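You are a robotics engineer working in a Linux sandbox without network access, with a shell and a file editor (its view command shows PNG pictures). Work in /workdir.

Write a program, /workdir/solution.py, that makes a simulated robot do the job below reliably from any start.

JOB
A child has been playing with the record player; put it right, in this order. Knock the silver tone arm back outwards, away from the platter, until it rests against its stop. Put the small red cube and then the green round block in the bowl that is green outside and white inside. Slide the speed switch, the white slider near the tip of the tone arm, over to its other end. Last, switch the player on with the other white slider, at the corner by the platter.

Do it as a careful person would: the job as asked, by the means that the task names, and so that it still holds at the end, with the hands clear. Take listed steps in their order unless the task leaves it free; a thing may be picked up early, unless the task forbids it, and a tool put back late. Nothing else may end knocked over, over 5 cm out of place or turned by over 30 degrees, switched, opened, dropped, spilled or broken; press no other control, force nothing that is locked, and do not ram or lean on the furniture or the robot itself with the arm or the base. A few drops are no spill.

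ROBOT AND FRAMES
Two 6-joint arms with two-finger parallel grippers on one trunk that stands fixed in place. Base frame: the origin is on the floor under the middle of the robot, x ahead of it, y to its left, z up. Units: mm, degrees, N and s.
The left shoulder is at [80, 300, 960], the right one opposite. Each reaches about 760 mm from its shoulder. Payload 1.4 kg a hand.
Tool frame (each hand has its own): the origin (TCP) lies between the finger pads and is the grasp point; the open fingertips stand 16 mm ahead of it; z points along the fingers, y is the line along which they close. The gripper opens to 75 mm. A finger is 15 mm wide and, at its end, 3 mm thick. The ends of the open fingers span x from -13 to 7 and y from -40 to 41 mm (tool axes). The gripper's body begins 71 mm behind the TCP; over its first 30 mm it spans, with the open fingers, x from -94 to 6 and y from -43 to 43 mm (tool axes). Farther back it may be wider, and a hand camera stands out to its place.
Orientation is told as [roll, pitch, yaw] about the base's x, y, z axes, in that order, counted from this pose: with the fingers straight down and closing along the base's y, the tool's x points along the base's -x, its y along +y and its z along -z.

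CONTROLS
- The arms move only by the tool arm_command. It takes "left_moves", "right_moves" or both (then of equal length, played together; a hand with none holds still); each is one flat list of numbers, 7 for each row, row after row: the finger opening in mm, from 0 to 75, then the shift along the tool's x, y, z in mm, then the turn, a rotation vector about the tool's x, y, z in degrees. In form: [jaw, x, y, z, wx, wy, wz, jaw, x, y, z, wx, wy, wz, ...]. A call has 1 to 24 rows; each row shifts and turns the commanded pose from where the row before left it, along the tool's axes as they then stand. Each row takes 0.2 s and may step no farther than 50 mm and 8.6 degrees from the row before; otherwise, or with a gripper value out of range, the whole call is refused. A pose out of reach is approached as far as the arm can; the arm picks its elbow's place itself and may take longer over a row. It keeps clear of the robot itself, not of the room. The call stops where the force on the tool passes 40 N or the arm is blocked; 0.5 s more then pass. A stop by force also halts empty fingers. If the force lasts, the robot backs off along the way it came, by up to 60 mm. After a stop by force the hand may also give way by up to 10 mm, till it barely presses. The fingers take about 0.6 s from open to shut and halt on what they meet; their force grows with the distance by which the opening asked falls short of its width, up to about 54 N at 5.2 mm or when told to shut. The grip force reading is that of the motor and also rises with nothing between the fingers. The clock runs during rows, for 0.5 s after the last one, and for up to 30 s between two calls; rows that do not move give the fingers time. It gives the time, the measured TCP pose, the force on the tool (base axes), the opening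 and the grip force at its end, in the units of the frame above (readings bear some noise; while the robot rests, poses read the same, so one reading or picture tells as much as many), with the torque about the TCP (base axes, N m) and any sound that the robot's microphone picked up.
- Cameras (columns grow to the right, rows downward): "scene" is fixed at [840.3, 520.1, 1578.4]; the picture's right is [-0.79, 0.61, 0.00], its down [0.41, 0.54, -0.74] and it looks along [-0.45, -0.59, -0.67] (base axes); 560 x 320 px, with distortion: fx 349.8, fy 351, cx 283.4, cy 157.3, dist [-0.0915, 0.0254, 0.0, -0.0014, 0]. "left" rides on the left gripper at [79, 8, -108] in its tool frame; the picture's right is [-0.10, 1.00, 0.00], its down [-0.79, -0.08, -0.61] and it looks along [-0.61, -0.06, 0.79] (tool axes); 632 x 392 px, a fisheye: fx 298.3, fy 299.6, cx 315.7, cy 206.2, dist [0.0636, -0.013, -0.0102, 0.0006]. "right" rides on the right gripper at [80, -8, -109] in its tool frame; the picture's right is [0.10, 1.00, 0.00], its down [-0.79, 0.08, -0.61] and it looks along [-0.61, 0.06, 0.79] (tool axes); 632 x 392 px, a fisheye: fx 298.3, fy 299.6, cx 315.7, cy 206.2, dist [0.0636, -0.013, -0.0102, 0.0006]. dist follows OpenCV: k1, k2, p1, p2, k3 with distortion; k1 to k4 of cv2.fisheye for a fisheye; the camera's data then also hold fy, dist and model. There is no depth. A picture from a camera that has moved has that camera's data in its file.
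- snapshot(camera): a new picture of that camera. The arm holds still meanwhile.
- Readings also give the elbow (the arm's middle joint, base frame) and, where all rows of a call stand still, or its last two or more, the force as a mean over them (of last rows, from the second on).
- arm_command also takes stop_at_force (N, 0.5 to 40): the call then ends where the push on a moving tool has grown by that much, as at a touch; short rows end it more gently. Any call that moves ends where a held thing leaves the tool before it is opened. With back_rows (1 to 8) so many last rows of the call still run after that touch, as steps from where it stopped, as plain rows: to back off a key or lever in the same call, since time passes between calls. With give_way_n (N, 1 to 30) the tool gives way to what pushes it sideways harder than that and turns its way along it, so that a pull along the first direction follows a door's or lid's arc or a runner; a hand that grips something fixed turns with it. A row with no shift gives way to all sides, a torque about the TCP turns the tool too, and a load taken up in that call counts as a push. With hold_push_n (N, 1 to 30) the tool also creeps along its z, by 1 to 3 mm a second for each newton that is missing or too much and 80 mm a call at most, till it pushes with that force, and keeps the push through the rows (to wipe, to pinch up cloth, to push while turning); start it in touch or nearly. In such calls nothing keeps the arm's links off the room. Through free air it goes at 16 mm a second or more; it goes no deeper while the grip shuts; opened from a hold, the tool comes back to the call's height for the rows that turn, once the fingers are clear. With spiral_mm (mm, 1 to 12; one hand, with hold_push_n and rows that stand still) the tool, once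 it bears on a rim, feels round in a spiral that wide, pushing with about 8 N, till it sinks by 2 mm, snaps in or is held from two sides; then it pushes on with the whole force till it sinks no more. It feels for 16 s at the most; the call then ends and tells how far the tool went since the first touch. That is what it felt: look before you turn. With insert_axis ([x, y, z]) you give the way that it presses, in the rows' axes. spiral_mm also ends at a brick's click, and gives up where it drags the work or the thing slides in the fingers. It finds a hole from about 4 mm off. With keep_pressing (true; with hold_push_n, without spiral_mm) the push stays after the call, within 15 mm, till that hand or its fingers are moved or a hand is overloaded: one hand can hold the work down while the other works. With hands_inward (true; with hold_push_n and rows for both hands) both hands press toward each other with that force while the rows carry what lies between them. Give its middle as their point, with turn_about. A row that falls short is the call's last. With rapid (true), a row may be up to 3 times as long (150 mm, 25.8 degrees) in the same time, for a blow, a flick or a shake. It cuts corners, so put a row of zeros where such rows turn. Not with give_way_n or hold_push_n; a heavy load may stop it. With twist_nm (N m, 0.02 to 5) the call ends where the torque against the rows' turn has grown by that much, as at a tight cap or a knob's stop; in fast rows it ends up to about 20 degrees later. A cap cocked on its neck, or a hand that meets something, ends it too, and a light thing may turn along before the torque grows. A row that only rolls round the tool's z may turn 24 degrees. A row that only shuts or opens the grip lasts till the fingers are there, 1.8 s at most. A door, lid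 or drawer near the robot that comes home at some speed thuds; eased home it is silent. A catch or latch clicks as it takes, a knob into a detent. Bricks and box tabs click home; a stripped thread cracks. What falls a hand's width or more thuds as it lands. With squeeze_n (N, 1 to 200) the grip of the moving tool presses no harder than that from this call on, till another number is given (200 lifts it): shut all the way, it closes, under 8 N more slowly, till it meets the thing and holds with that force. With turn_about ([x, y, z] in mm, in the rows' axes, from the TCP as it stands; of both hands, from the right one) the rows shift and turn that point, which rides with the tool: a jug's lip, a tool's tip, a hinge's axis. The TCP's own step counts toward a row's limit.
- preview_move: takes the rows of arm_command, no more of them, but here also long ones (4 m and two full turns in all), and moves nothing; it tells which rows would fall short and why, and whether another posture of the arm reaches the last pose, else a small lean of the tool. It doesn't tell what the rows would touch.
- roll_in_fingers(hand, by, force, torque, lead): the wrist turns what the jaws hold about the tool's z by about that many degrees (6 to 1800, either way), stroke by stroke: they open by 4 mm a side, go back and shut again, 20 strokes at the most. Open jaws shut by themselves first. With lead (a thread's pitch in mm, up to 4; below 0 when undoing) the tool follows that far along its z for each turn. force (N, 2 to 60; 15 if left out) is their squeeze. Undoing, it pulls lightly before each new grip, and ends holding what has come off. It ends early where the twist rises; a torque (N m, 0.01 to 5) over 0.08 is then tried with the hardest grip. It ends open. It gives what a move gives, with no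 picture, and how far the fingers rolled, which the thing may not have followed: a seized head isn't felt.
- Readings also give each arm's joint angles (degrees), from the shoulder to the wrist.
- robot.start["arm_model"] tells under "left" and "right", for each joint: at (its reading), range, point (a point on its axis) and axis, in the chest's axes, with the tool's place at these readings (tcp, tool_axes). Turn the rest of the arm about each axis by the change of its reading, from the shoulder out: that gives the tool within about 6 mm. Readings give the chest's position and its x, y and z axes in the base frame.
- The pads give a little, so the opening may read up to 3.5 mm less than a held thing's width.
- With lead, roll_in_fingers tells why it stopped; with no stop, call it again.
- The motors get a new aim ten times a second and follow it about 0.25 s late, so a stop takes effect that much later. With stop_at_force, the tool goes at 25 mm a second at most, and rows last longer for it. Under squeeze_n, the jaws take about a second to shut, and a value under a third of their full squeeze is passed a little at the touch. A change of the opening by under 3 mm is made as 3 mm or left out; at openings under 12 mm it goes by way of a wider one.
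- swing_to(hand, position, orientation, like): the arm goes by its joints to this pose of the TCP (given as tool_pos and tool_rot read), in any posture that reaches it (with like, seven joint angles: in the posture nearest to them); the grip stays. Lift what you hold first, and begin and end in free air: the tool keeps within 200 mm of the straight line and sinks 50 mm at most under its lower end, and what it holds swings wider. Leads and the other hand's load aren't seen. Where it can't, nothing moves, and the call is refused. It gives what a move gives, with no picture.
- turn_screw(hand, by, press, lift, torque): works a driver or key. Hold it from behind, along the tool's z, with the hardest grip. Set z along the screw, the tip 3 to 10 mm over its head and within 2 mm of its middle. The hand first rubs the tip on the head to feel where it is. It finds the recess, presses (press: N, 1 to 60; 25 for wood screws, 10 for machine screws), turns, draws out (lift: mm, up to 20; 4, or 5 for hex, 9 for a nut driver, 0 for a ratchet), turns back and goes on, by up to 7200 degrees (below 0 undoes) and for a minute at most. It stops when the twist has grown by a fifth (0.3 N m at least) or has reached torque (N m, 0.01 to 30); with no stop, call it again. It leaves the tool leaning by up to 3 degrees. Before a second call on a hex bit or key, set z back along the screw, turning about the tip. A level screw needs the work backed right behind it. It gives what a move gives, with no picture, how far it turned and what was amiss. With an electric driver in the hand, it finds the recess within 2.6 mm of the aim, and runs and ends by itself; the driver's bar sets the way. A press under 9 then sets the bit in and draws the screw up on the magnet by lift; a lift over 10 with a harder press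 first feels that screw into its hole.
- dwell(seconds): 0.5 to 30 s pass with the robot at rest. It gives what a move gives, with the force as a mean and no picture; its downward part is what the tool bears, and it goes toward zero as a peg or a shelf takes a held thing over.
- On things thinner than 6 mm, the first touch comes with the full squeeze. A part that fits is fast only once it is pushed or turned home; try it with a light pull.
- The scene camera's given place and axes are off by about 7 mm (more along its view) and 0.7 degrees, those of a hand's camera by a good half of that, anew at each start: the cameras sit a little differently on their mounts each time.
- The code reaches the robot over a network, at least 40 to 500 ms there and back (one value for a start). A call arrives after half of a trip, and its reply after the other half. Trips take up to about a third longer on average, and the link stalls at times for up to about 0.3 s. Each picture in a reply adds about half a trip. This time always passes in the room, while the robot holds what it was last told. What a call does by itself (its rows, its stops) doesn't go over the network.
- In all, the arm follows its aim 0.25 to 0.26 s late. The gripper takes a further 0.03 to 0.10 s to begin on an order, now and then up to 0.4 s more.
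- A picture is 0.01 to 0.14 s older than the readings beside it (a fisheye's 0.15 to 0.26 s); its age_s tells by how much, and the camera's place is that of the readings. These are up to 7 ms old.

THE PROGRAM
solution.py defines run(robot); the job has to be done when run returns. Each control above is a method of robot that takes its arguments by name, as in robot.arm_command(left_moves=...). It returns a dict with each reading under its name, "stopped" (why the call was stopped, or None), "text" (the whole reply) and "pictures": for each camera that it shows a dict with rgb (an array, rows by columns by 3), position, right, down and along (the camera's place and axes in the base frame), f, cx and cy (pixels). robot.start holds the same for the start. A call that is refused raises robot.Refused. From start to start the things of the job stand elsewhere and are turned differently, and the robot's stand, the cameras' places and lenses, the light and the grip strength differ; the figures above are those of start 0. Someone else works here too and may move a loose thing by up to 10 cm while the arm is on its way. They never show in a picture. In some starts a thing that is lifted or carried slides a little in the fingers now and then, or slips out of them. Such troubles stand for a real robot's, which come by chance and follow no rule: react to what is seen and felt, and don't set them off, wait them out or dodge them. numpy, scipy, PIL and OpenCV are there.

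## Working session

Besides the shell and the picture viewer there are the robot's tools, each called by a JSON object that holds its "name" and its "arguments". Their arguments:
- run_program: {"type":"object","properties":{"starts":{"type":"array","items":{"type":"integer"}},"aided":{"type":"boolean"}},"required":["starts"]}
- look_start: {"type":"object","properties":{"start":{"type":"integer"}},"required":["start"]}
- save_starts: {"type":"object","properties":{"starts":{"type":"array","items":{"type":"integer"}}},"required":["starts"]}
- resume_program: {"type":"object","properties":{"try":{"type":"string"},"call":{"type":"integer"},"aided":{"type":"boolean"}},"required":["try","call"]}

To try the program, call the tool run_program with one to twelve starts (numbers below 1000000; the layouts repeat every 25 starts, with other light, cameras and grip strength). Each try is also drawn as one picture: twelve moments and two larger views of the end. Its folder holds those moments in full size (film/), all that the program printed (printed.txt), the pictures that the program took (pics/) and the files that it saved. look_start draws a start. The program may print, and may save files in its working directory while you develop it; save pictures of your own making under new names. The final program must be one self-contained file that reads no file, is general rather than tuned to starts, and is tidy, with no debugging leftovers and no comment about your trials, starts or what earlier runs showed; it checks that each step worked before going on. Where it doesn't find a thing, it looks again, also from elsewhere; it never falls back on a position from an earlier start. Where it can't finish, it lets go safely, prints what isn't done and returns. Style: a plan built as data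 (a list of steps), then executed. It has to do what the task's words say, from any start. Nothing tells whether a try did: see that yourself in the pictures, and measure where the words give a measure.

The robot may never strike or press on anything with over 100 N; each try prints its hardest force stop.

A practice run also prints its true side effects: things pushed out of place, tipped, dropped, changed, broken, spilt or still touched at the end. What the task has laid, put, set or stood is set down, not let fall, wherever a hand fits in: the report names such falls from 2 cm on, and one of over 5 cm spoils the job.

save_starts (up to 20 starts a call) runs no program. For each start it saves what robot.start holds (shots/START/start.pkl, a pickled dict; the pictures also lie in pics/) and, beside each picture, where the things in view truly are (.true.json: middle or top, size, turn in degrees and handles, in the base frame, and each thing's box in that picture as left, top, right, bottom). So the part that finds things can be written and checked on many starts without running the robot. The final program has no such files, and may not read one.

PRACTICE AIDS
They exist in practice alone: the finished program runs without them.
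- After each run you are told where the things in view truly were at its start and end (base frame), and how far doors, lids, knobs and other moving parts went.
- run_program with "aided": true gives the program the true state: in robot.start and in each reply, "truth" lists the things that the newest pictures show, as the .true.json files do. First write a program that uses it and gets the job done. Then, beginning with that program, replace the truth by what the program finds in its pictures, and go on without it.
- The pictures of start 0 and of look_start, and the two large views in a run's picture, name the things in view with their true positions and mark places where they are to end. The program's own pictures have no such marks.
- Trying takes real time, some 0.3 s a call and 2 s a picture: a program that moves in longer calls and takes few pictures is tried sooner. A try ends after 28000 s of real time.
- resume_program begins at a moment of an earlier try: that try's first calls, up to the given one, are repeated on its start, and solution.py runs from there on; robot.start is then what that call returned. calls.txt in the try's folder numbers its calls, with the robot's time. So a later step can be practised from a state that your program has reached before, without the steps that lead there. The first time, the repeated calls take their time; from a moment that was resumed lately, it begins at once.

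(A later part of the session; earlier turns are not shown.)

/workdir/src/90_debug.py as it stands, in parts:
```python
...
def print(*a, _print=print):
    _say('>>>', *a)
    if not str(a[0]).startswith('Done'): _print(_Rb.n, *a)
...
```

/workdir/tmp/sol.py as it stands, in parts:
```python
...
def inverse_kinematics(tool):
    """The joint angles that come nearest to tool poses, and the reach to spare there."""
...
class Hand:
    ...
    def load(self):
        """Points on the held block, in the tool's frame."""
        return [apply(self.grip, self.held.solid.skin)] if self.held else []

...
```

```bash
cd /workdir && cat src/20_vision.py src/90_debug.py
```

```text
# ------------------------------------------------------- pictures and fitting

def white_balanced(image):
    """Take out the colour cast. Among wood, the coolest of the dull colours are the greys."""
    colours = cv2.blur(image, (5, 5))[::3, ::3].reshape(-1, 3) + 0.1
    lit = (whiteness(colours) > 20) & (brightness(colours) < 245)
    dull = whiteness(colours) > 0.55 * brightness(colours)
    coolest = colours[np.argsort(-colours[:, 2] / colours[:, 0] * (lit & dull))]
    greys = coolest[lit.sum() // 25:lit.sum() // 5 + 1]
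    return image / np.median(greys / greys.mean(axis=1, keepdims=True), axis=0)


class View:
    """A picture with its lens, the pose of its camera and its unobstructed part."""

    def __init__(self, picture):
        self.image = cv2.GaussianBlur(white_balanced(np.float32(picture["rgb"])), (0, 0), 0.6)
        self.focal = np.array([picture["f"], picture["fy"]])
        self.centre = np.array([picture["cx"], picture["cy"]])
        self.distortion = np.array(picture["dist"], float)
        self.fisheye = picture["model"] == "fisheye"
        axes = np.transpose([picture["right"], picture["down"], picture["along"]])
        self.pose = frame(picture["position"], turn_of(axes))
        rows, columns = np.indices(self.image.shape[:2])
        self.free = norm((np.dstack([columns, rows]) - self.centre) / self.focal) < 1.1

    def pixels(self, points):
        """Where points, given in the camera's frame, show in the picture."""
        if self.fisheye:
            angle = np.arctan2(norm(points[..., :2]), points[..., 2])
            gain = np.polyval([*self.distortion[::-1], 1], np.minimum(angle, 1.3)**2)
            return unit(points[..., :2]) * (angle * gain)[..., None] * self.focal + self.centre
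        k1, k2, p1, p2, k3 = self.distortion
        flat = np.clip(points[..., :2] / np.maximum(points[..., 2:], 1), -1.2, 1.2)
        square = dot(flat, flat)[..., None]
        gain = np.polyval([k3, k2, k1, 1], square) + 2 * (flat @ (p2, p1))[..., None]
        return (flat * gain + square * (p2, p1)) * self.focal + self.centre

    def project(self, points):
        return self.pixels((points - place(self.pose)) @ self.pose[:3, :3])

    def ray(self, pixel):
        """The direction in which a pixel looks."""
        ray = Z.copy()
        for _ in range(25):
            ray[:2] += (pixel - self.pixels(ray)) / self.focal
        return self.pose[:3, :3] @ unit(ray)

    def hit(self, ray, height):
        return place(self.pose) + ray * (height - self.pose[2, 3]) / ray[2]

    def cover(self, points):
        """The part of the picture that a convex body covers."""
        mask = np.zeros(self.free.shape, np.uint8)
        hull = cv2.convexHull(np.round(16 * self.project(points)).astype(np.int32))
        return cv2.fillConvexPoly(mask, hull, 1, shift=4) > 0


def sample(layer, pixels):
    """A layer's values at a table of pixels; zero outside the picture."""
    return cv2.remap(np.asarray(layer, np.float32), pixels.astype(np.float32), None,
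                     cv2.INTER_LINEAR)


def grown(mask, margin):
    return cv2.dilate(mask.astype(np.uint8), np.ones((2 * margin + 1,) * 2, np.uint8)) > 0


class Outline(NamedTuple):
    """An edge to look for: that of a convex body, or a line through the corners."""
    corners: np.ndarray
    divides: Callable  # tests the colours just inside and just outside
    contrast: float
    weight: float = 1
    widest_search: int = 99
    convex: bool = True

    def trace(self, view, to_camera):
        """Points along the edge, with their outward normals in the picture."""
        line = self.corners
        if self.convex:
            sight = line - place(inv(to_camera))
            axis = -Z if sight[:, 2].max() < -5 else unit(sight.mean(axis=0))
            flat = sight / (sight @ axis)[:, None] @ np.linalg.svd(axis[None])[2][1:].T
            hull = cv2.convexHull(flat.astype(np.float32), returnPoints=False)[:, 0]
            line = line[np.r_[hull, hull[0]]]
        marks = np.r_[0, np.cumsum(norm(np.diff(line, axis=0)))]

        def along(lengths):
            points = np.stack([np.interp(lengths, marks, axis) for axis in line.T], axis=-1)
            return points, view.pixels(apply(to_camera, points))

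        fine = np.linspace(0, marks[-1], 500)
        shown = along(fine)[1]
        run = np.r_[0, np.cumsum(norm(np.diff(shown, axis=0)))]
        count = int(np.clip(run[-1] / 5, 24, 500))
        even = np.interp((np.arange(count) + 0.5) * run[-1] / count, run, fine)
        tangents = unit(along(even + 0.3)[1] - along(even - 0.3)[1])
        winding = np.sign(cv2.contourArea(shown.astype(np.float32), oriented=True))
        return along(even)[0], winding * tangents[:, ::-1] * (1, -1)

    def match(self, view, to_camera, search):
        """The points in view, their normals, their edge pixels and if these were found."""
        points, normals = self.trace(view, to_camera)
        expected = view.pixels(apply(to_camera, points))
        steps = np.arange(-search - 3, search + 4)
        scans = expected[:, None] + steps[:, None] * normals[:, None]
        colours, free = sample(view.image, scans), sample(view.free, scans) > 0.99
        inside, outside = colours[:, :-4], colours[:, 4:]
        slope = dot(colours[:, 3:-1] - colours[:, 1:-3], unit(outside - inside))
        fitting = self.divides(inside, outside) & free[:, :-4] & free[:, 4:]
        before, at, after, steps = slope[:, :-2], slope[:, 1:-1], slope[:, 2:], steps[3:-3]
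        peaks = fitting[:, 1:-1] & (at >= before) & (at >= after) & (at > self.contrast)
        best = np.argmax(peaks * at * (1 - 0.5 * (steps / search)**2), axis=1)
        before, at, after, found = (a[np.arange(len(best)), best]
                                    for a in (before, at, after, peaks))
        offsets = steps[best] + 0.5 * (before - after) / np.minimum(before - 2 * at + after, -1e-3)
        edges = expected + np.where(found, offsets, 0)[:, None] * normals
        shown = free[:, search + 3] | found
        return points[shown], normals[shown], edges[shown], self.weight * found[shown]


class Fit(NamedTuple):
    values: np.ndarray
    doubt: np.ndarray  # covariance of the values
    count: int  # edge points that agree with the picture
    share: float  # their share of the edge points in view


def spread(*deviations):
    return np.diag(np.square(deviations, dtype=float))


def fit_edges(view, outlines, to_camera, guess, doubt, searches, begin=None):
    """Find the values for which to_camera(values) lays the outlines on the picture's edges.

    The guess and its doubt are the prior; the search narrows through the given widths.
    """
    values = np.array(guess if begin is None else begin, float)
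    nudges = np.vstack([np.zeros(len(values)), 0.01 * np.eye(len(values))])
    prior = inv(doubt)
    for search in searches:
        matches = [outline.match(view, to_camera(values), search)
                   for outline in outlines if search <= outline.widest_search]
        points, normals, edges, trust = map(np.concatenate, zip(*matches))
        for _ in range(5):
            misses = dot(view.pixels(apply(to_camera(values + nudges), points)) - edges, normals)
            slopes = (misses[1:] - misses[0]) / 0.01
            weighted = slopes * trust / (1 + (misses[0] / max(0.6, search / 5))**2)
            certainty = weighted @ slopes.T + prior
            values -= np.linalg.solve(certainty, weighted @ misses[0] + prior @ (values - guess))
    count = int(np.sum((trust > 0) & (np.abs(misses[0]) < 1)))
    return Fit(values, inv(certainty), count, count / max(len(points), 1))


def fit_pose(view, outlines, pose, deviations, searches):
    """Refine a thing's pose, given the doubt in its position and in its turn."""
    def moved(values):
        return frame(place(pose) + values[..., :3], values[..., 3:]) @ frame(-place(pose)) @ pose

    fit = fit_edges(view, outlines, lambda values: inv(view.pose) @ moved(values),
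                    np.zeros(6), spread(*deviations), searches)
    return moved(fit.values), fit


def deck_edge(inside, outside):
    duller = np.ptp(inside, axis=-1) < 0.3 * np.ptp(outside, axis=-1) + 6
    return duller & is_wood(outside) & (outside[..., 0] > 1.4 * inside[..., 0] + 10)


def mat_edge(inside, outside):
    return is_grey(outside) & (brightness(inside) < np.minimum(brightness(outside), 70))


def pale_edge(inside, outside):
    return is_grey(inside) & is_grey(outside) & (brightness(inside) > brightness(outside))


def cap_edge(inside, outside):
    return is_yellow(inside) & (brightness(outside) < 0.5 * brightness(inside))


def finger_edge(inside, outside):
    return is_grey(inside) & (outside[..., 0] > 1.5 * inside[..., 0] + 10)


def rim_edge(inside, outside):
    return is_white(inside) & (whiteness(outside) < 0.7 * whiteness(inside))


def block_outline(block):
    def block_edge(inside, outside):
        vivid = np.ptp(outside, axis=-1) > 0.4 * np.ptp(inside, axis=-1)
        return block.has_colour(inside) & ~(block.has_colour(outside) & vivid)

    return Outline(block.solid.corners, block_edge, 20)


PLAYER_OUTLINES = [
    Outline(np.array([(158, 160, -3.8), (-160, 160, -4.3), (-160, -240, -4.3), (158, -240, -3.8)]),
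            deck_edge, 22, convex=False),
    Outline(rings((18.5, 14.6), (18.5, 19.2), (10.3, 26)), cap_edge, 35),
    Outline(rings((119.5, 9.6), (119.5, MAT), count=90), mat_edge, 20, 0.4, 8),
    Outline(rings((PLATTER_RADIUS, 0.6), (PLATTER_RADIUS, 12.1), count=90), pale_edge, 14, 0.4, 8),
]


# ------------------------------------------------------------ finding things

def player_candidates(view):
    """Poses (base frame) that show a dark deck in a wooden frame, with a yellow cap on it."""
    cell = 8
    plan = np.dstack(np.meshgrid(np.arange(-200, 1300, cell), np.arange(-1100, 1100, cell), 0))
    patch = np.dstack(np.meshgrid(*[np.arange(-38, 39) * cell] * 2, 0))
    dark = is_grey(view.image) & (brightness(view.image) < 125)
    wood = is_wood(view.image) * np.minimum(np.ptp(view.image, axis=-1) / 80, 1)
    stencils = {}
    for yaw in range(-90, 91, 5):
        local = patch @ about(Z, yaw)[:3, :2] - place(CASE_POSE)[:2]
        beyond = np.max(np.abs(local) - (160, 200), axis=-1)
        stencils[yaw] = [np.float32(part / part.sum())
                         for part in (beyond < 0, (beyond > 0) & (beyond < 14))]
    found = []
    for height in range(660, 1100, 40):
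        pixels = view.project(plan + height * Z)
        layers = [sample(layer, pixels) for layer in (dark, wood - 0.5 * dark)]
        cap = sample(is_yellow(view.image), view.project(plan + (height + 20) * Z))
        likely = 0.5 * grown(cv2.blur(cap, (3, 3)) > 0.6, 2) - (norm(plan[..., :2]) > 1000)
        for yaw, parts in stencils.items():
            faces_robot = unit(plan) @ compass(yaw) > 0.65
            score = faces_robot * (likely + sum(map(cv2.filter2D, layers, (-1, -1), parts)))
            middle = plan.reshape(-1, 3)[score.argmax()] + height * Z
            found.append((score.max(), about(Z, yaw, middle)))
    return [pose for _, pose in sorted(found, key=lambda entry: -entry[0])[:12]]


def find_player(view):
    """The player's pose in the base frame, or None."""
    fits = [fit_pose(view, PLAYER_OUTLINES, pose, (60, 60, 60, 0.3, 0.3, 6), (20, 12, 8, 4, 3))
            for pose in player_candidates(view)]
    pose, fit = max(fits, key=lambda entry: entry[1].count)
    return pose if fit.count > 50 and fit.share > 0.3 else None


def find_tone_arm(view):
    """The angle at which a thin bright line runs out from the pivot, or None."""
    _, aside, height = place(view.pose) - ARM_PIVOT - TUBE_HEIGHT * Z
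    if height < max(70, abs(aside) / 1.5):
        return None
    angles = np.arange(-5, 52, 0.2)
    arm = tone_arm_frame(angles)
    tube = apply(arm, np.linspace((50, 0, TUBE_HEIGHT), (180, 0, TUBE_HEIGHT), 27))
    across = unit(np.cross(tube - place(view.pose), arm[:, None, :3, 0]))
    layer = whiteness(view.image) * view.free
    lines = [sample(layer, view.project(tube + offset * across))
             for offset in (-6.5, -3, -1, 1, 3, 6.5)]
    ridge = np.mean(lines[1:-1], axis=0) - np.maximum(lines[0], lines[-1])
    score = np.sqrt(np.maximum(ridge, 0)).mean(axis=1)
    if np.mean(ridge[score.argmax()] > 12) < 0.6:
        return None
    return np.average(angles, weights=np.maximum(score - 0.9 * score.max(), 0))


def find_knob(view, slider):
    """The y of a slider's white knob, or None."""
    slot = knob_place(np.linspace(min(slider.ends) - 2, max(slider.ends) + 2, 21))
    shown = view.project(slot[:, None] + 0.7 * KNOB.corners)
    middle = slot[sample(whiteness(view.image), shown).mean(axis=1).argmax()]
    if sample(view.free, shown).mean() < 0.4 or norm(middle - place(view.pose)) > 330:
        return None
    pose, fit = fit_pose(view, [Outline(KNOB.corners, pale_edge, 40)], frame(middle),
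                         (0.5, 4, 0.5, 0.1, 0.1, 0.1), (5, 3, 2))
    return pose[1, 3] if fit.count >= 9 and fit.share > 0.5 else None


def find_bowl(view):
    """The middle of the rim of a bowl that is white inside and green outside, or None."""
    spots = np.stack(grid(np.arange(-300, 301, 10), np.arange(-700, 601, 10), BOWL_RIM), axis=-1)
    spots = spots[CASE.distance(CASE_POSE, spots) > 50]

    def share(layer, points):
        pixels = view.project(spots[:, None] + points)
        shown = sample(view.free, pixels).mean(axis=1)
        return sample(layer & view.free, pixels).mean(axis=1) / np.maximum(shown, 0.5)

    white = is_white(view.image)
    score = (share(white, rings((25, 0), (50, 0), (66, 0), count=12))
             - share(white, rings((84, 0), count=24)))
    score += 0.2 * (share(is_green(view.image), rings((75, -10), (70, -28), count=24)) > 0)
    spot = spots[score.argmax()]
    if score.max() < 0.7 or unit(place(view.pose) - spot)[2] < 0.25:
        return None
    pose, fit = fit_pose(view, [Outline(rings((BOWL_RADIUS, 0), count=60), rim_edge, 30)],
                         frame(spot), (20, 20, 4, 0.7, 0.7, 0.1), (16, 8, 4, 3))
    return place(pose) if fit.count >= 15 and fit.share > 0.35 else None


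def colour_patches(mask):
    """The largest connected patches of a mask, each with its middle pixel."""
    _, labels, stats, middles = cv2.connectedComponentsWithStats(mask.astype(np.uint8))
    areas = stats[1:, cv2.CC_STAT_AREA]
    return [(labels == index + 1, middles[index + 1])
            for index in np.argsort(-areas)[:4] if areas[index] >= 30]


def find_block(view, block, scene):
    """A block's pose and whether it is in the bowl, or None.

    Each patch of its colour is tried as the block standing or lying on each surface.
    """
    bowl, last_seen, coloured = scene.bowl, scene.whereabouts(block), block.has_colour(view.image)
    others = is_red(view.image) | is_green(view.image) | is_yellow(view.image)
    known, mouth = view.free & (coloured | ~grown(others & ~coloured, 1)), False
    if bowl is not None:
        mouth = view.cover(bowl + rings((BOWL_RADIUS - 4, 0)))
        known &= mouth | ~view.cover(bowl + rings((80, 0), (72, -35), (45, -68)))

    def overlap(patch, pose):
        shape = view.cover(apply(pose, block.solid.corners))
        return np.sum(shape & patch) / max(np.sum(shape & known | patch), 0.8 * shape.sum())

    def plausible(middle, floor, inside):
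        if inside:
            return norm((middle - bowl)[:2]) < 55
        sight = np.linspace(place(view.pose), (*middle[:2], floor + 8), 80)
        return (surface_under(middle)[1] == floor and Scene().distance(middle) > 11
                and Scene().distance(sight).min() > 0)

    stances = [about(Z, np.arange(0, 90, 15))]
    if block.solid.round:
        stances = [frame()[None], about(Z, np.arange(0, 180, 20)) @ about(Y, 90)]
    outline, found = block_outline(block), []
    for (patch, pixel), turns in product(colour_patches(coloured & known), stances):
        ray = view.ray(pixel)
        half = apply(turns[0], block.solid.corners)[:, 2].max()
        floors = [(MAT, False), (DECK, False), (TABLE, False)]
        if np.sum(patch & mouth) > 0.7 * patch.sum():
            floors[-1] = (bowl[2] - BOWL_DEPTH + 3, True)
        for floor, inside in floors if ray[2] < -0.18 else ():
            spots = view.hit(ray, floor + half), (*last_seen[:2], floor + half)
            pose = max(np.vstack([frame(spot) @ turns for spot in spots]),
                       key=partial(overlap, patch))
            if overlap(patch, pose) < 0.35:
                continue
            sway = (4, 15, 15) if inside else (0.7, 0.3, 0.3)
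            pose, fit = fit_pose(view, [outline], pose, (20, 20, *sway, 20), (8, 5, 3, 2))
            stayed = norm((place(pose) - last_seen) / (18, 18, 9)) < 1
            hemmed_in = np.mean(~known[grown(patch, 3) & ~patch])
            score = (overlap(patch, pose) + 0.5 * fit.share + 0.15 * pose[2, 2]
                     + (0.1 if stayed else -0.7 * hemmed_in))
            enough = 0.65 if inside and norm(last_seen - bowl) < 130 else 1.15
            if score > enough and plausible(place(pose), floor, inside):
                found.append((score + 0.3 * stayed, pose, inside))
    return max(found, key=lambda entry: entry[0])[1:] if found else None




# ---- development wrapper
import pickle, time, traceback
_LOG, _TXT = [], []
_run = run
def _f(x): return str(np.round(np.asarray(x, float), 1).tolist()).replace(' ', '')
def _p(T): return _f(place(T)) + 'h%.0f t%.0f' % (bearing(np.cross(T[:3, 1], Z)), tilt_of(T))
def _say(*a): _TXT.append('%d|%.0f ' % (_Rb.n, _Rb.clock) + ' '.join(map(str, a)))
def _fault(r, k, kw): return None
class _Rb:
    n = 0; clock = 0; pics = 0
    def __init__(s, r):
        s.r = r; s.start = r.start; s.Refused = r.Refused
        if len(r.start.get('pictures', ())) < 3:
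            s.start = dict(r.arm_command(left_moves=[75., 0, 0, 0, 0, 0, 0] * 4, right_moves=[75., 0, 0, 0, 0, 0, 0] * 4))
            s.start['pictures'] = {c: r.snapshot(camera=c)['pictures'][c] for c in ('scene', 'left', 'right')}
    def __getattr__(s, k):
        def call(**kw):
            r = _fault(s.r, k, kw) or getattr(s.r, k)(**kw); _Rb.n += 1; _Rb.clock = r.get('clock', _Rb.clock)
            if k == 'snapshot': _Rb.snap = r; _Rb.pics += 1
            else: _Rb.last = r
            if r['stopped'] or 'out of reach' in r['text']: _say('STOP', r['stopped'], r['text'][:150].replace('\n', ' '))
            return r
        return call
def _wrap(cls, name, after=None, before=None):
    f = getattr(cls, name)
    def g(s, *a, **k):
        b = before(s, *a, **k) if before else None
        r = f(s, *a, **k)
        if after: after(s, r, b, *a, **k)
        return r
    setattr(cls, name, g)
_fe = fit_edges
def fit_edges(v, o, *a, **k):
    r = _fe(v, o, *a, **k)
    if o is PLAYER_OUTLINES and r.count >= getattr(v, 'fit', r).count: v.fit = r
    return r
def _F(h): return 'F' + _f(_Rb.last[h.side + '_wrist_force']) + ' w%.1f' % h.width
def _looked(h, v, b):
    ft = getattr(v, 'fit', Fit(0, 0, 0, 0))
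    _say(' look#%d' % len(_LOG), h.side[0], _p(h.pose), 'd', _f(place(h.pose) - place(b[0])), '%.1f' % norm(turn_of(inv(b[0]) @ h.pose)), ft.count, '%.2f' % ft.share)
    _LOG.append(dict(n=_Rb.n, side=h.side, pic=_Rb.snap['pictures'][h.side], truth=_Rb.snap.get('truth'), free=np.packbits(v.free), pose=v.pose, reading=h.reading, width=h.width, mount=h.mount, before=b, tool=h.pose, held=h.held and h.held.name, grip=h.grip))
    v.entry = _LOG[-1]
_wrap(Hand, 'look', _looked, lambda h: (h.pose, h.errors, h.doubt))
_wrap(Hand, 'move', lambda h, r, b, *w, **k: _say('  move', h.side[0], _p(w[-1]), 'miss', _f(place(h.pose) - place(w[-1])), _F(h)))
_wrap(Hand, 'push_harder', lambda h, r, b, t, d, f: _say('  push', 'miss', _f(place(h.pose) - place(t)), _f(turn_of(h.pose @ inv(t))), _F(h)))
_wrap(Hand, 'check_grip', lambda h, r, b, v: _say('  grip', _f(place(h.pose @ h.grip) - place(h.pose @ b)), 'level', level_tilt(h.grip)), lambda h, v: h.grip)
_wrap(Hand, 'relax', lambda h, r, b: _say('  relax', _p(h.pose), _F(h)))
_wrap(Hand, 'set_jaws', lambda h, r, b, o: _say('  jaws %.0f' % o, _p(h.pose), _F(h)))
def _obs(j, seen, b, v):
    s = j.scene; o = []
    for t in seen:
        if t == BOWL: o.append('bowl' + _f(s.bowl))
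        elif t == TONE_ARM: o.append('arm%.1f' % s.arm_angle)
        elif t in s.knobs: o.append(t.name[:5] + '%.1f' % s.knobs[t])
        else: o.append(t.name[:3] + _f(place(s.blocks[t])) + 'y%.0f up%.2f' % (bearing(s.blocks[t][:3, 1]) % 90, s.blocks[t][2, 2]) + ' IN' * (t in s.in_bowl))
    _say('   sees' if v.fisheye else '   SCENE sees', *sorted(o))
    if hasattr(v, 'entry'): v.entry['scene'] = (s.arm_angle, s.bowl, {k.name: p for k, p in s.blocks.items()}, [k.name for k in s.in_bowl], {k.name: y for k, y in s.knobs.items()})
_wrap(Job, 'observe', _obs)
_wrap(Job, 'best_way', lambda j, r, b, p, *a: _say('plan', getattr(p, 'func', p).__name__, 'cost %.1f' % r[0].cost, 'turn', r[1], r[0].hand and (r[0].hand.side[0] + _p(r[0].pose) + '~' * (not r[0].firm)), '%.1fs' % (time.process_time() - b)), lambda *a: time.process_time())
_MOV = []
_wrap(Hand, '_send', lambda h, r, b, aims, **k: _MOV.append((_Rb.n, h.side, b, np.array(aims), h.reading, h.trim, _Rb.last[h.side + '_wrist_force'])), lambda h, *a, **k: (h.aim, h.reading))
def print(*a, _print=print):
    _say('>>>', *a)
    if not str(a[0]).startswith('Done'): _print(_Rb.n, *a)
def run(robot):
    try: _run(_Rb(robot))
    except Exception: print(traceback.format_exc()[-1500:])
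    print('pics', _Rb.pics, 'cpu %.0f' % time.process_time())
    open('log.txt', 'w').write('\n'.join(_TXT) + '\n'); pickle.dump(_LOG, open('log.pkl', 'wb')); pickle.dump(_MOV, open('mov.pkl', 'wb'))
```

```bash
cd /workdir && cat tmp/show.py tmp/ed.py tmp/sm.py; ls runs/029_start3140; cut -c1-220 runs/029_start3140/log.txt | tail -60; python3 tmp/show.py 029_start3140 18 19 20 22
```

```text
from dr import *
import pickle,sys
N={b.name:b for b in(CUBE,ROUND_BLOCK,SPEED,POWER)}
def view(e):
    v=View(e['pic']);v.free=np.unpackbits(e['free']).reshape(v.free.shape)>0;v.pose=e['pose'];return v
def scene(e):
    if 'scene' not in e:return None
    a,b,bl,ib,k=e['scene'];return Scene(a,b,{N[n]:p for n,p in bl.items()},{N[n] for n in ib},knobs={N[n]:p for n,p in k.items()})
if __name__=='__main__':
    L=pickle.load(open(f'runs/{sys.argv[1]}/log.pkl','rb'));I=[int(i) for i in sys.argv[2:]]
    tile([draw(view(L[i]),scene(L[i]),1 if len(I)>2 else 1.4,str(i)) for i in I],min(len(I),2 if len(I)<5 else 3),'tmp/m0.png')
def sub(f,a,b):
    s=open(f).read(); assert s.count(a)==1,(f,a,s.count(a)); open(f,'w').write(s.replace(a,b))
M='src/10_model.py';V='src/20_vision.py';H='src/30_hand.py';P='src/40_plan.py';J='src/50_job.py';D='src/90_debug.py'
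import sys,re,numpy as np
num=lambda s:np.array(eval(s))
for r in sys.argv[1:]:
    L=open(r+'/log.txt').read().split('\n');o=[];last={};rep=0;pm=None;W=[];push=[];low=[]
    for i,l in enumerate(L):
        n=l.split('|')[0]
        if m:=re.search(r' move . (\S+ \S+) miss (\S+)',l):
            rep+=m[1]==pm;pm=m[1]
        if m:=re.search(r'grip (\S+) level',l):
            if np.abs(num(m[1])).max()>2.5:o.append(n+'grip'+m[1])
        if m:=re.search(r'look#(\d+) .* d (\S+) (\S+) (\d+) (\S+)',l):
            if int(m[1])>1 and np.abs(num(m[2])).max()>9:o.append('#'+m[1]+'d'+m[2])
            if float(m[5])<.45 or int(m[4])<30:low.append('#%s:%s/%s'%(m[1],m[4],m[5]))
        if ' sees ' in l and 'SCENE' not in l:
            for k,p in re.findall(r'(bowl|red|gre)(\[.*?\])',l):
                p=num(p)
                if k in last and np.linalg.norm(p-last[k])>14 and (k=='bowl' or last[k][2]>0):o.append('%s %s%s>%s'%(n,k,last[k].astype(int),p.astype(int)))
                last[k]=p
        if m:=re.search(r'jaws 0 (\[.*?\]).* w(\S+)',l):W.append(m[2]);last.pop('red',0);last.pop('gre',0)
        if 'platter_stroke' in l or 'relax' in l:last.pop('red',0);last.pop('gre',0)
        if ' push ' in l:
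            if ' push ' in L[i-1]:push[-1]+=1
            else:push.append(1)
        if 'Trouble' in l or 'STOP' in l or 'Not done' in l or (' SCENE' in l and int(n)>2):o.append(l[:110])
    print(r[5:],'rep',rep,'w',' '.join(W),'push',push,*low,'|','; '.join(o))
calls.txt
film
film.png
log.pkl
log.txt
mov.pkl
pics
printed.txt
solution.py
63|169   grip [0.7,0.0,-0.2] level 60
63|169  look#17 r [-185.9,-292.2,73.5]h-39 t59 d [6.2,3.8,-0.9] 0.8 67 0.76
63|169    sees bowl[-127.2,-348.1,-2.7]
63|169 plan plan_bowl_drop cost 70.2 turn 0 r[-154.2,-327.1,-8.5]h-39 t64~ 3.4s
65|179   move r [-154.2,-327.1,1.5]h-39 t64 miss [-2.8,-2.0,-1.9] F[-9.9,0.6,-0.2] w29.2
67|187   move r [-154.2,-327.1,1.5]h-39 t64 miss [0.8,0.2,0.4] F[1.3,-0.4,1.5] w29.2
68|189   move r [-154.2,-327.1,-8.5]h-39 t64 miss [-0.2,-0.9,4.8] F[0.4,-0.1,0.3] w29.2
69|190   relax [-154.7,-326.9,-4.8]h-39 t63 F[-6.0,0.3,-0.2] w29.2
70|192   jaws 47 [-154.2,-328.1,-3.6]h-39 t64 F[0.3,-0.3,0.9] w47.2
71|197   move r [-184.9,-303.6,81.4]h-39 t64 miss [3.5,2.2,-2.6] F[7.6,1.0,0.0] w47.2
72|200   move r [-310.7,-192.4,193.3]h-39 t44 miss [0.6,-0.6,3.0] F[-1.3,0.0,-2.4] w74.9
73|200  look#18 r [-313.3,-194.5,197.5]h-39 t44 d [-3.2,-1.5,1.1] 0.4 145 0.68
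73|200    sees arm-0.2 bowl[-134.0,-346.5,-1.0] gre[9.9,-75.5,44.9]y90 up1.00
74|200    SCENE sees arm-2.5 gre[10.1,-76.7,45.0]y1 up1.00
75|204   move r [-410.2,-118.9,199.5]h-39 t45 miss [1.0,0.2,3.5] F[3.0,0.2,2.3] w74.9
77|210   move l [-229.3,24.2,209.7]h-79 t52 miss [-0.9,-0.3,-2.0] F[-5.3,4.2,-3.2] w74.9
78|210  look#19 l [-230.3,23.1,206.1]h-79 t52 d [-0.1,-0.9,-1.6] 0.4 71 0.60
78|210    sees bowl[-135.8,-344.9,0.2] gre[11.2,-76.3,44.9]y81 up1.00
80|217   move l [-39.3,353.9,188.7]h-38 t43 miss [-1.4,2.8,-0.5] F[2.5,-0.6,0.8] w74.9
81|220   move r [-242.9,-76.5,203.0]h-69 t48 miss [-0.1,1.1,-0.5] F[-4.7,-3.1,-2.6] w74.9
82|220  look#20 r [-243.4,-75.8,202.5]h-68 t48 d [-0.4,-0.4,0.0] 0.3 86 0.56
82|220    sees arm-0.3 bowl[-134.7,-344.7,-0.4] gre[10.1,-75.8,44.9]y1 up1.00
83|220    SCENE sees arm-2.5 gre[10.1,-76.7,45.0]y0 up1.00
84|224   move r [-410.5,-119.1,199.4]h-39 t45 miss [-0.0,0.6,2.2] F[3.9,-0.2,2.0] w74.9
86|230   move l [39.4,258.1,227.0]h-109 t60 miss [4.9,0.5,-9.5] F[-2.4,-1.5,-0.1] w74.9
87|230  look#21 l [47.8,262.5,217.6]h-108 t62 d [3.5,3.9,0.1] 0.8 83 0.45
87|230    sees gre[9.5,-76.9,44.9]y4 up1.00
89|237   move l [-37.7,353.3,189.5]h-38 t43 miss [-0.5,2.0,0.2] F[3.4,0.4,2.0] w74.9
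90|241   move r [-415.8,-282.4,203.0]h-8 t48 miss [1.5,0.1,0.2] F[-4.9,2.1,-3.1] w74.9
91|241  look#22 r [-412.2,-282.7,205.4]h-9 t48 d [2.1,-0.4,2.2] 0.4 118 0.56
91|241    sees arm-0.4 bowl[-133.3,-347.8,-2.0] gre[7.5,-76.9,45.0]y6 up1.00
92|241    SCENE sees arm-2.5 gre[10.1,-77.1,45.0]y0 up1.00
93|245   move r [-409.4,-119.6,201.4]h-39 t45 miss [2.3,1.4,4.5] F[3.3,-0.5,1.2] w74.9
95|252 STOP None clock: 251.7 left_tool_pos: [188.1, -151.1, 1079.9] left_tool_rot: [-0.9, -56.5, -8.6] left_wrist_force: [2.9, 7.8, -5.1] left_ft_torque: [0.02, 0.04,
95|252 >>> Trouble: the left arm stopped: out of reach.
96|252 STOP None clock: 252.4 left_tool_pos: [188.2, -150.9, 1080.0] left_tool_rot: [-0.9, -56.5, -8.7] left_wrist_force: [1.6, 2.8, -1.9] left_ft_torque: [0.02, 0.03,
96|252 >>> Trouble: the left arm stopped: out of reach.
97|253 STOP None clock: 253.2 left_tool_pos: [188.2, -150.9, 1080.0] left_tool_rot: [-0.9, -56.5, -8.7] left_wrist_force: [1.4, 2.3, -1.8] left_ft_torque: [-0.03, 0.04
97|253 >>> Trouble: the left arm stopped: out of reach.
98|254 STOP None clock: 254.0 left_tool_pos: [188.2, -150.9, 1080.0] left_tool_rot: [-0.9, -56.5, -8.7] left_wrist_force: [1.1, 3.1, -1.6] left_ft_torque: [0.0, 0.07, 
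98|254 >>> Trouble: the left arm stopped: out of reach.
99|255 STOP None clock: 254.7 left_tool_pos: [188.2, -150.9, 1080.0] left_tool_rot: [-0.9, -56.5, -8.7] left_wrist_force: [0.9, 2.1, -2.0] left_ft_torque: [0.0, 0.03, 
99|255 >>> Trouble: the left arm stopped: out of reach.
100|256 STOP None clock: 255.5 left_tool_pos: [188.2, -150.9, 1080.0] left_tool_rot: [-0.9, -56.5, -8.7] left_wrist_force: [1.1, 3.2, -1.5] left_ft_torque: [0.04, 0.04,
100|256 >>> Trouble: the left arm stopped: out of reach.
101|256 STOP None clock: 256.3 left_tool_pos: [188.2, -150.9, 1080.0] left_tool_rot: [-0.9, -56.5, -8.7] left_wrist_force: [0.9, 2.6, -1.6] left_ft_torque: [0.04, 0.07,
101|256 >>> Trouble: the left arm stopped: out of reach.
102|257 STOP None clock: 257.1 left_tool_pos: [188.2, -150.9, 1080.0] left_tool_rot: [-0.9, -56.5, -8.7] left_wrist_force: [1.4, 3.2, -2.0] left_ft_torque: [-0.01, 0.06
102|257 >>> Trouble: the left arm stopped: out of reach.
103|258 STOP None clock: 257.8 left_tool_pos: [188.2, -150.9, 1080.0] left_tool_rot: [-0.9, -56.5, -8.7] left_wrist_force: [1.7, 3.4, -1.7] left_ft_torque: [0.01, 0.06,
103|258 >>> Trouble: the left arm stopped: out of reach.
104|259 STOP None clock: 258.6 left_tool_pos: [188.2, -150.9, 1080.0] left_tool_rot: [-0.9, -56.5, -8.7] left_wrist_force: [1.4, 3.1, -2.4] left_ft_torque: [0.0, 0.03, 
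104|259 >>> Trouble: the left arm stopped: out of reach.
105|259 STOP None clock: 259.4 left_tool_pos: [188.2, -150.9, 1080.0] left_tool_rot: [-0.9, -56.5, -8.7] left_wrist_force: [1.0, 3.0, -1.0] left_ft_torque: [0.03, 0.04,
105|259 >>> Trouble: the left arm stopped: out of reach.
105|259 >>> Not done: put the red cube in the bowl.
105|259 >>> Not done: put the green round block in the bowl.
105|259 >>> Not done: slide the speed switch to its other end.
105|259 >>> Not done: switch the player on.
105|259 >>> pics 26 cpu 43
```

View /workdir/tmp/m0.png

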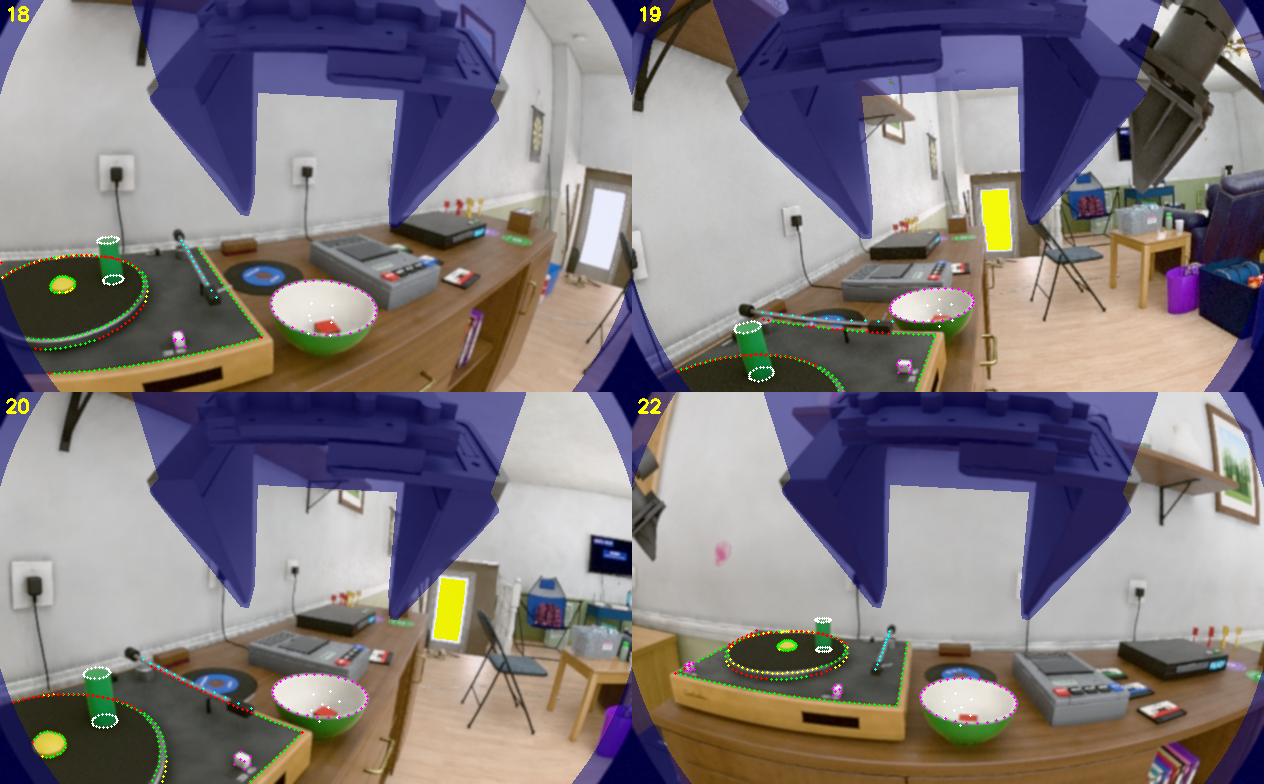

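```bash
cd /workdir && cat tmp/t7.py; cat tmp/dr.py | head -30; cat tmp/fake2.py; grep -n "STOP" runs/029_start3140/log.txt | head -1; sed -n 93,98p runs/029_start3140/calls.txt | cut -c1-600
```

```text
# replay logged hand pictures under degradations; compare with the logged results
import sys;sys.path.insert(0,'.')
import pickle,glob,solution as S,re
from solution import *
from builtins import print
from multiprocessing import Pool
cv2.setNumThreads(1)
N={b.name:b for b in(CUBE,ROUND_BLOCK,SPEED,POWER)}
WB=S.white_balanced
MODES=dict(raw=(1,1,0,0),wb=(1,1,0,0),blue=(1,1.18,0,0),warm=(1,.85,0,0),dark=(.65,1,0,0),bright=(1.4,1,0,0),blur=(1,1,1.1,0),noise=(1,1,0,7))
def degrade(pic,mode,rng):
    g,c,b,n=MODES[mode];im=np.float32(pic['rgb'])*g*[1/c,1,c]
    if b:im=cv2.GaussianBlur(im,(0,0),b)
    return dict(pic,rgb=np.clip(im+n*rng.normal(size=im.shape),0,255).astype(np.uint8))
def one(a):
    p,mode=a;S.white_balanced=(lambda x:x) if mode=='raw' else WB
    L=pickle.load(open(p+'/log.pkl','rb'));rng=np.random.default_rng(0);out=[]
    sees=[l for l in open(p+'/log.txt') if ' sees' in l and 'SCENE' not in l]
    for i,(e,l) in enumerate(zip(L,sees)):
        if i%STEP:continue
        h=Hand.__new__(Hand);h.reading,h.width,h.mount,h.held=e['reading'],e['width'],e['mount'],N.get(e['held']);h.grip=e['grip'];_,h.errors,h.doubt=e['before']
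        h.located=any(x['side']==e['side'] for x in L[:i]);h.side=e['side'];pic=degrade(e['pic'],mode,rng);h.picture=lambda:View(pic)
        S._Rb.snap=dict(pictures={h.side:None});v=h.look();S._LOG.clear()
        tag=p[5:].replace('_start',':')+'#%d'%i;out.append(('pose',norm(place(h.pose)-place(e['tool'])),tag))
        a,b,bl,ib,k=e['scene'];sc=Scene(a,b,{N[n]:q for n,q in bl.items()},{N[n] for n in ib})
        def cmp(key,name,got,want):
            if got is None:
                if key in l:out.append((name,-1,tag))
            elif want is not None and key in l:out.append((name,float(np.linalg.norm(got-want)),tag))
            elif want is not None:out.append((name+'+',float(np.linalg.norm(got-want)),tag))
        cmp('bowl','bowl',find_bowl(v),b);cmp('arm','arm',find_tone_arm(v),a)
        for s in(SPEED,POWER):cmp(s.name[:5],'knob',find_knob(v,s),k.get(s.name))
        for s in(CUBE,ROUND_BLOCK):
            if s is not h.held:
                r=find_block(v,s,sc);cmp(' '+s.name[:3],s.name[:3],r and place(r[0]),place(bl[s.name]) if s.name in bl else None)
    return out
STEP=int(sys.argv[1])
if __name__=='__main__':
    R=sorted(glob.glob('runs/'+sys.argv[2]))
    for mode in sys.argv[3:]:
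        with Pool(2) as P:o=sum(P.map(one,[(r,mode) for r in R],1),[])
        t=[];bad=[]
        for name in sorted({x[0] for x in o}):
            d=np.array([x[1] for x in o if x[0]==name]);lim=dict(pose=3,arm=1,knob=1.5).get(name.strip('+'),6)
            t.append('%s %d/-%d/!%d'%(name,len(d),(d<0).sum(),(d>lim).sum()));bad+=['%s %s %.0f'%(x[0],x[2],x[1]) for x in o if x[0]==name and x[1]>2*lim]
        print(mode,*t,'\n    ',*bad[:10],flush=True)
from sol import *
def draw(v,scene=None,k=1.5,label=''):
    im=(255*(v.image[...,::-1]/255)**.7).astype(np.uint8);im[~v.free]=im[~v.free]//2+np.uint8([60,0,0])
    im=cv2.resize(im,None,fx=k,fy=k,interpolation=cv2.INTER_CUBIC)
    def dots(px,col):
        for x in px: cv2.circle(im,tuple(np.clip((x+.5)*k,-99,9999).astype(int).tolist()),1,col,-1)
    T=inv(v.pose)
    if v.pose[2,3]>30:
      for o in PLAYER_OUTLINES:
        p,n,e,w=o.match(v,T,3);px=v.project(p);m=np.abs(dot(px-e,n))
        dots(px[w==0],(0,0,255));dots(px[(w>0)&(m<1)],(0,255,0));dots(px[(w>0)&(m>=1)],(0,255,255))
    if scene:
        for b,P in scene.blocks.items(): dots(v.project(apply(P,b.solid.corners)),(255,255,255))
        if scene.bowl is not None:dots(v.project(scene.bowl+rings((74,0))),(255,0,255))
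        if scene.arm_angle is not None:dots(v.project(apply(tone_arm_frame(scene.arm_angle),np.linspace((0,0,31),(220,0,31),12))),(255,255,0))
        for y in scene.knobs.values():dots(v.project(knob_place(y)+KNOB.corners),(255,0,255))
    im=np.ascontiguousarray(im[::-1,::-1] if v.fisheye else im)
    cv2.putText(im,label,(5,20),0,.6,(0,255,255),2)
    return im
def tile(ims,cols,out):
    ims=[cv2.resize(i,ims[0].shape[1::-1]) for i in ims]
    while len(ims)%cols:ims.append(0*ims[0])
    cv2.imwrite(out,np.vstack([np.hstack(ims[i:i+cols]) for i in range(0,len(ims),cols)]))
import sys;sys.path.insert(0,'.')
import solution as S,pickle,tr,time
from solution import *
from builtins import print
from cam import pframe
class Fake:
    class Refused(Exception):pass
    def __init__(s,st):
        s.start=st;s.T={k:frame(st[k+'_tool_pos'],np.degrees(Rotation.from_euler('xyz',st[k+'_tool_rot'],degrees=True).as_rotvec()))@about(Y,180) for k in ARM_BASES};s.w={k:75 for k in ARM_BASES};s.t=0
        s.q={k:inverse_kinematics(frame(-np.array(ARM_BASES[k]))@s.T[k])[0] for k in s.T}
    def follow(s,k):
        q=inverse_kinematics(frame(-np.array(ARM_BASES[k]))@s.T[k])[0];s.q[k]=np.clip(s.q[k],q-FRICTION_LAG,q+FRICTION_LAG)
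    def rep(s):
        r=dict(stopped=None,text='',clock=s.t)
        for k in s.T:
            T=frame(ARM_BASES[k])@forward_kinematics(s.q[k]);r[k+'_tool_pos']=place(T);r[k+'_tool_rot']=Rotation.from_matrix((T@about(Y,180))[:3,:3]).as_euler('xyz',degrees=True);r[k+'_grip_width']=s.w[k];r[k+'_wrist_force']=[0,0,0]
        return r
    def arm_command(s,**kw):
        (k,m),=[(k,m) for k,m in kw.items() if k.endswith('moves')];k=k[:-6];m=np.reshape(m,(-1,7))
        for r in m:
            assert norm(r[1:4])<50 and norm(r[4:])<8.6;s.T[k]=s.T[k]@frame(r[1:4],r[4:]);s.t+=.2;s.follow(k)
        s.w[k]=29 if r[0]==0 and (not m.any() or s.w[k]==29) else r[0];s.t+=.5
        return s.rep()
    def swing_to(s,hand,position,orientation):
        s.T[hand]=frame(position,np.degrees(Rotation.from_euler('xyz',orientation,degrees=True).as_rotvec()))@about(Y,180);s.follow(hand);return s.rep()

import re
from multiprocessing import Pool
st=pickle.load(open('shots/100/start.pkl','rb'))
def one(seed):
    rng=np.random.default_rng(seed)
    while 1:
        a,b=[compass(rng.uniform(0,360))*rng.uniform(38,102)+z*Z for z in(30,45)];yaw=rng.uniform(0,90)
        bowl=np.array([rng.uniform(-150,-100),rng.uniform(-395,-335),-1.5]);h=rng.choice([-45,0,45,-45,45])+rng.uniform(-7,7)
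        R=about(Z,h);P=frame((0,0,rng.uniform(858,880)))@R@frame((rng.uniform(420 if abs(h)>20 else 500,640)+140,rng.uniform(-550,650),0))
        K=apply(P,np.array([a,b,bowl,knob_place(-140),knob_place(140),(-80,-120,0)]))
        d=np.min([norm((K-B)[:,:2]) for B in ARM_BASES.values()],axis=0)
        if norm(a-b)>60 and d.max()<765:break
    def gb(j):
        for h in j.hands:h.set_player(P);h.located=True;h.swing_home()
        j.scene=Scene(22,bowl,{CUBE:about(Z,yaw,a),ROUND_BLOCK:frame(b)},knobs={SPEED:-146,POWER:140});j.knob_goals[SPEED]=-130
        j.hands=[h for h in j.hands if h.distance_to(apply(CASE_POSE,CASE.corners)).min()<getattr(S,'WITHIN_REACH',660)]
    def look(j,h):
        al={CUBE,ROUND_BLOCK,BOWL,TONE_ARM,SPEED,POWER};j.fresh|=al;S._Rb.pics+=1
        j.scene.in_bowl={k for k,p in j.scene.blocks.items() if norm(place(p)-j.scene.bowl)<70}
        for k in j.scene.in_bowl:
            o=(place(j.scene.blocks[k])-bowl)*(1,1,0);j.scene.blocks[k]=frame(bowl+unit(o)*min(norm(o),15)-46*Z)
        return al
    def shove(j,t,opt,d):
        opt.hand.move(opt.pose,*opt.path,raised(opt.path[-1],45))
        if t==TONE_ARM:j.scene.arm_angle=0
        else:j.scene.knobs[t]=j.knob_goals[t]
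    Job.get_bearings=gb;Job.look=look;Job.shove=shove;S._TXT.clear();S._Rb.n=S._Rb.pics=0;S.print=lambda *a:S._say('>>>',*a)
    S._run(S._Rb(Fake(st)));L=[x.split(' ',2)[2][5:].rsplit(' ',1)[0].replace('cost ','').replace(' turn 0','') for x in S._TXT if ' plan ' in x]
    K=[x for i,x in enumerate(L) if i+1==len(L) or x[:6]!=L[i+1][:6] or x[:5]=='slide' and x[-12:]!=L[i+1][-12:]]
    bad=list(dict.fromkeys(x[:2]+re.sub(r'\[.*\]|\.\d','',x.split(' ',1)[1]).replace(' ','') for x in K if float(x.split()[1])>LIM))
    fail=any('Not done' in x for x in S._TXT)
    if len(sys.argv)==3:print('\n'.join(x for x in S._TXT if ' plan ' in x))
    return (bad or fail) and '%d y%.0f b%.0f s%.0f p%.0f t%.0f n%d %s %s'%(seed,h,*d[2:],S._Rb.n,'FAIL'*fail,' '.join(bad[:5]))
LIM=float(sys.argv[1])
if __name__=='__main__':
    if len(sys.argv)==3:print(one(int(sys.argv[2])))
    else:
      with Pool(2) as Q:
        for r in Q.imap(one,range(int(sys.argv[2]),int(sys.argv[3]))):
            if r:print(r,flush=True)
128:95|252 STOP None clock: 251.7 left_tool_pos: [188.1, -151.1, 1079.9] left_tool_rot: [-0.9, -56.5, -8.6] left_wrist_force: [2.9, 7.8, -5.1] left_ft_torque: [0.02, 0.04,
93 244.7 s arm_command
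94 250.3 s arm_command
95 251.7 s arm_command
96 252.4 s arm_command
97 253.2 s arm_command
98 254.0 s arm_command
```

```bash
cd /workdir && cat > tmp/j0.py <<'E'
import sys;sys.path.insert(0,'tmp')
from sol import *
import pickle,glob
o=[]
for p in sorted(glob.glob('runs/*/mov.pkl')):
    M=pickle.load(open(p,'rb'));w={}
    for n,side,b,aims,reading,trim,F in M:
        q=inverse_kinematics(reading)[0];s=-1 if side=='left' else 1
        w[side[0]]=max(w.get(side[0],(-99,)),(round(s*q[0]),n))
    o.append((max(w.values()),p[5:-8]))
print(sorted(o)[-10:])
E
python3 tmp/j0.py; grep -n "out of reach" -m1 runs/029_start3140/printed.txt; python3 - <<'E'
import pickle
st=pickle.load(open('/workdir/shots/100/start.pkl','rb'))
print(st['arm_model']['left'])
E
```

```text
[((40, 171), '028_start3140'), ((41, 77), '029_start3140'), ((41, 104), '008_start3'), ((44, 62), '012_start28'), ((44, 97), '022_start103'), ((47, 199), '012_start17'), ((50, 96), '012_start19'), ((51, 75), '021_start103'), ((52, 96), '021_start109'), ((67, 75), '014_start26')]
1:95 Trouble: the left arm stopped: out of reach.
{'at': [-0.31, 26.69, 0.0, 93.33, 59.96, 89.85, -0.22], 'range': [[-148.0, 173.0], [-88.0, 118.0], [0.0, 0.0], [2.0, 175.0], [-88.0, 88.0], [2.0, 178.0], [-118.0, 118.0]], 'point': [[60.0, 300.0, -40.9], [80.0, 300.1, 0.0], [80.0, 300.1, 0.0], [198.6, 300.7, 235.9], [440.7, 302.0, 165.3], [480.2, 302.3, 91.3], [440.8, 302.0, 56.0]], 'axis': [[0.0, 0.0, -1.0], [-0.0054, 1.0, 0.0], [0.0, 0.0, 0.0], [-0.0054, 1.0, 0.0], [-0.0054, 1.0, 0.0], [1.0, 0.0054, 0.0003], [-0.0003, 0.0027, 1.0]], 'slides': [False, False, False, False, False, False, False], 'tcp': [396.8, 301.5, -75.1], 'tool_axes': [[-1.0, -0.0016, -0.0003], [-0.0016, 1.0, -0.0027], [0.0003, -0.0027, -1.0]]}
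```

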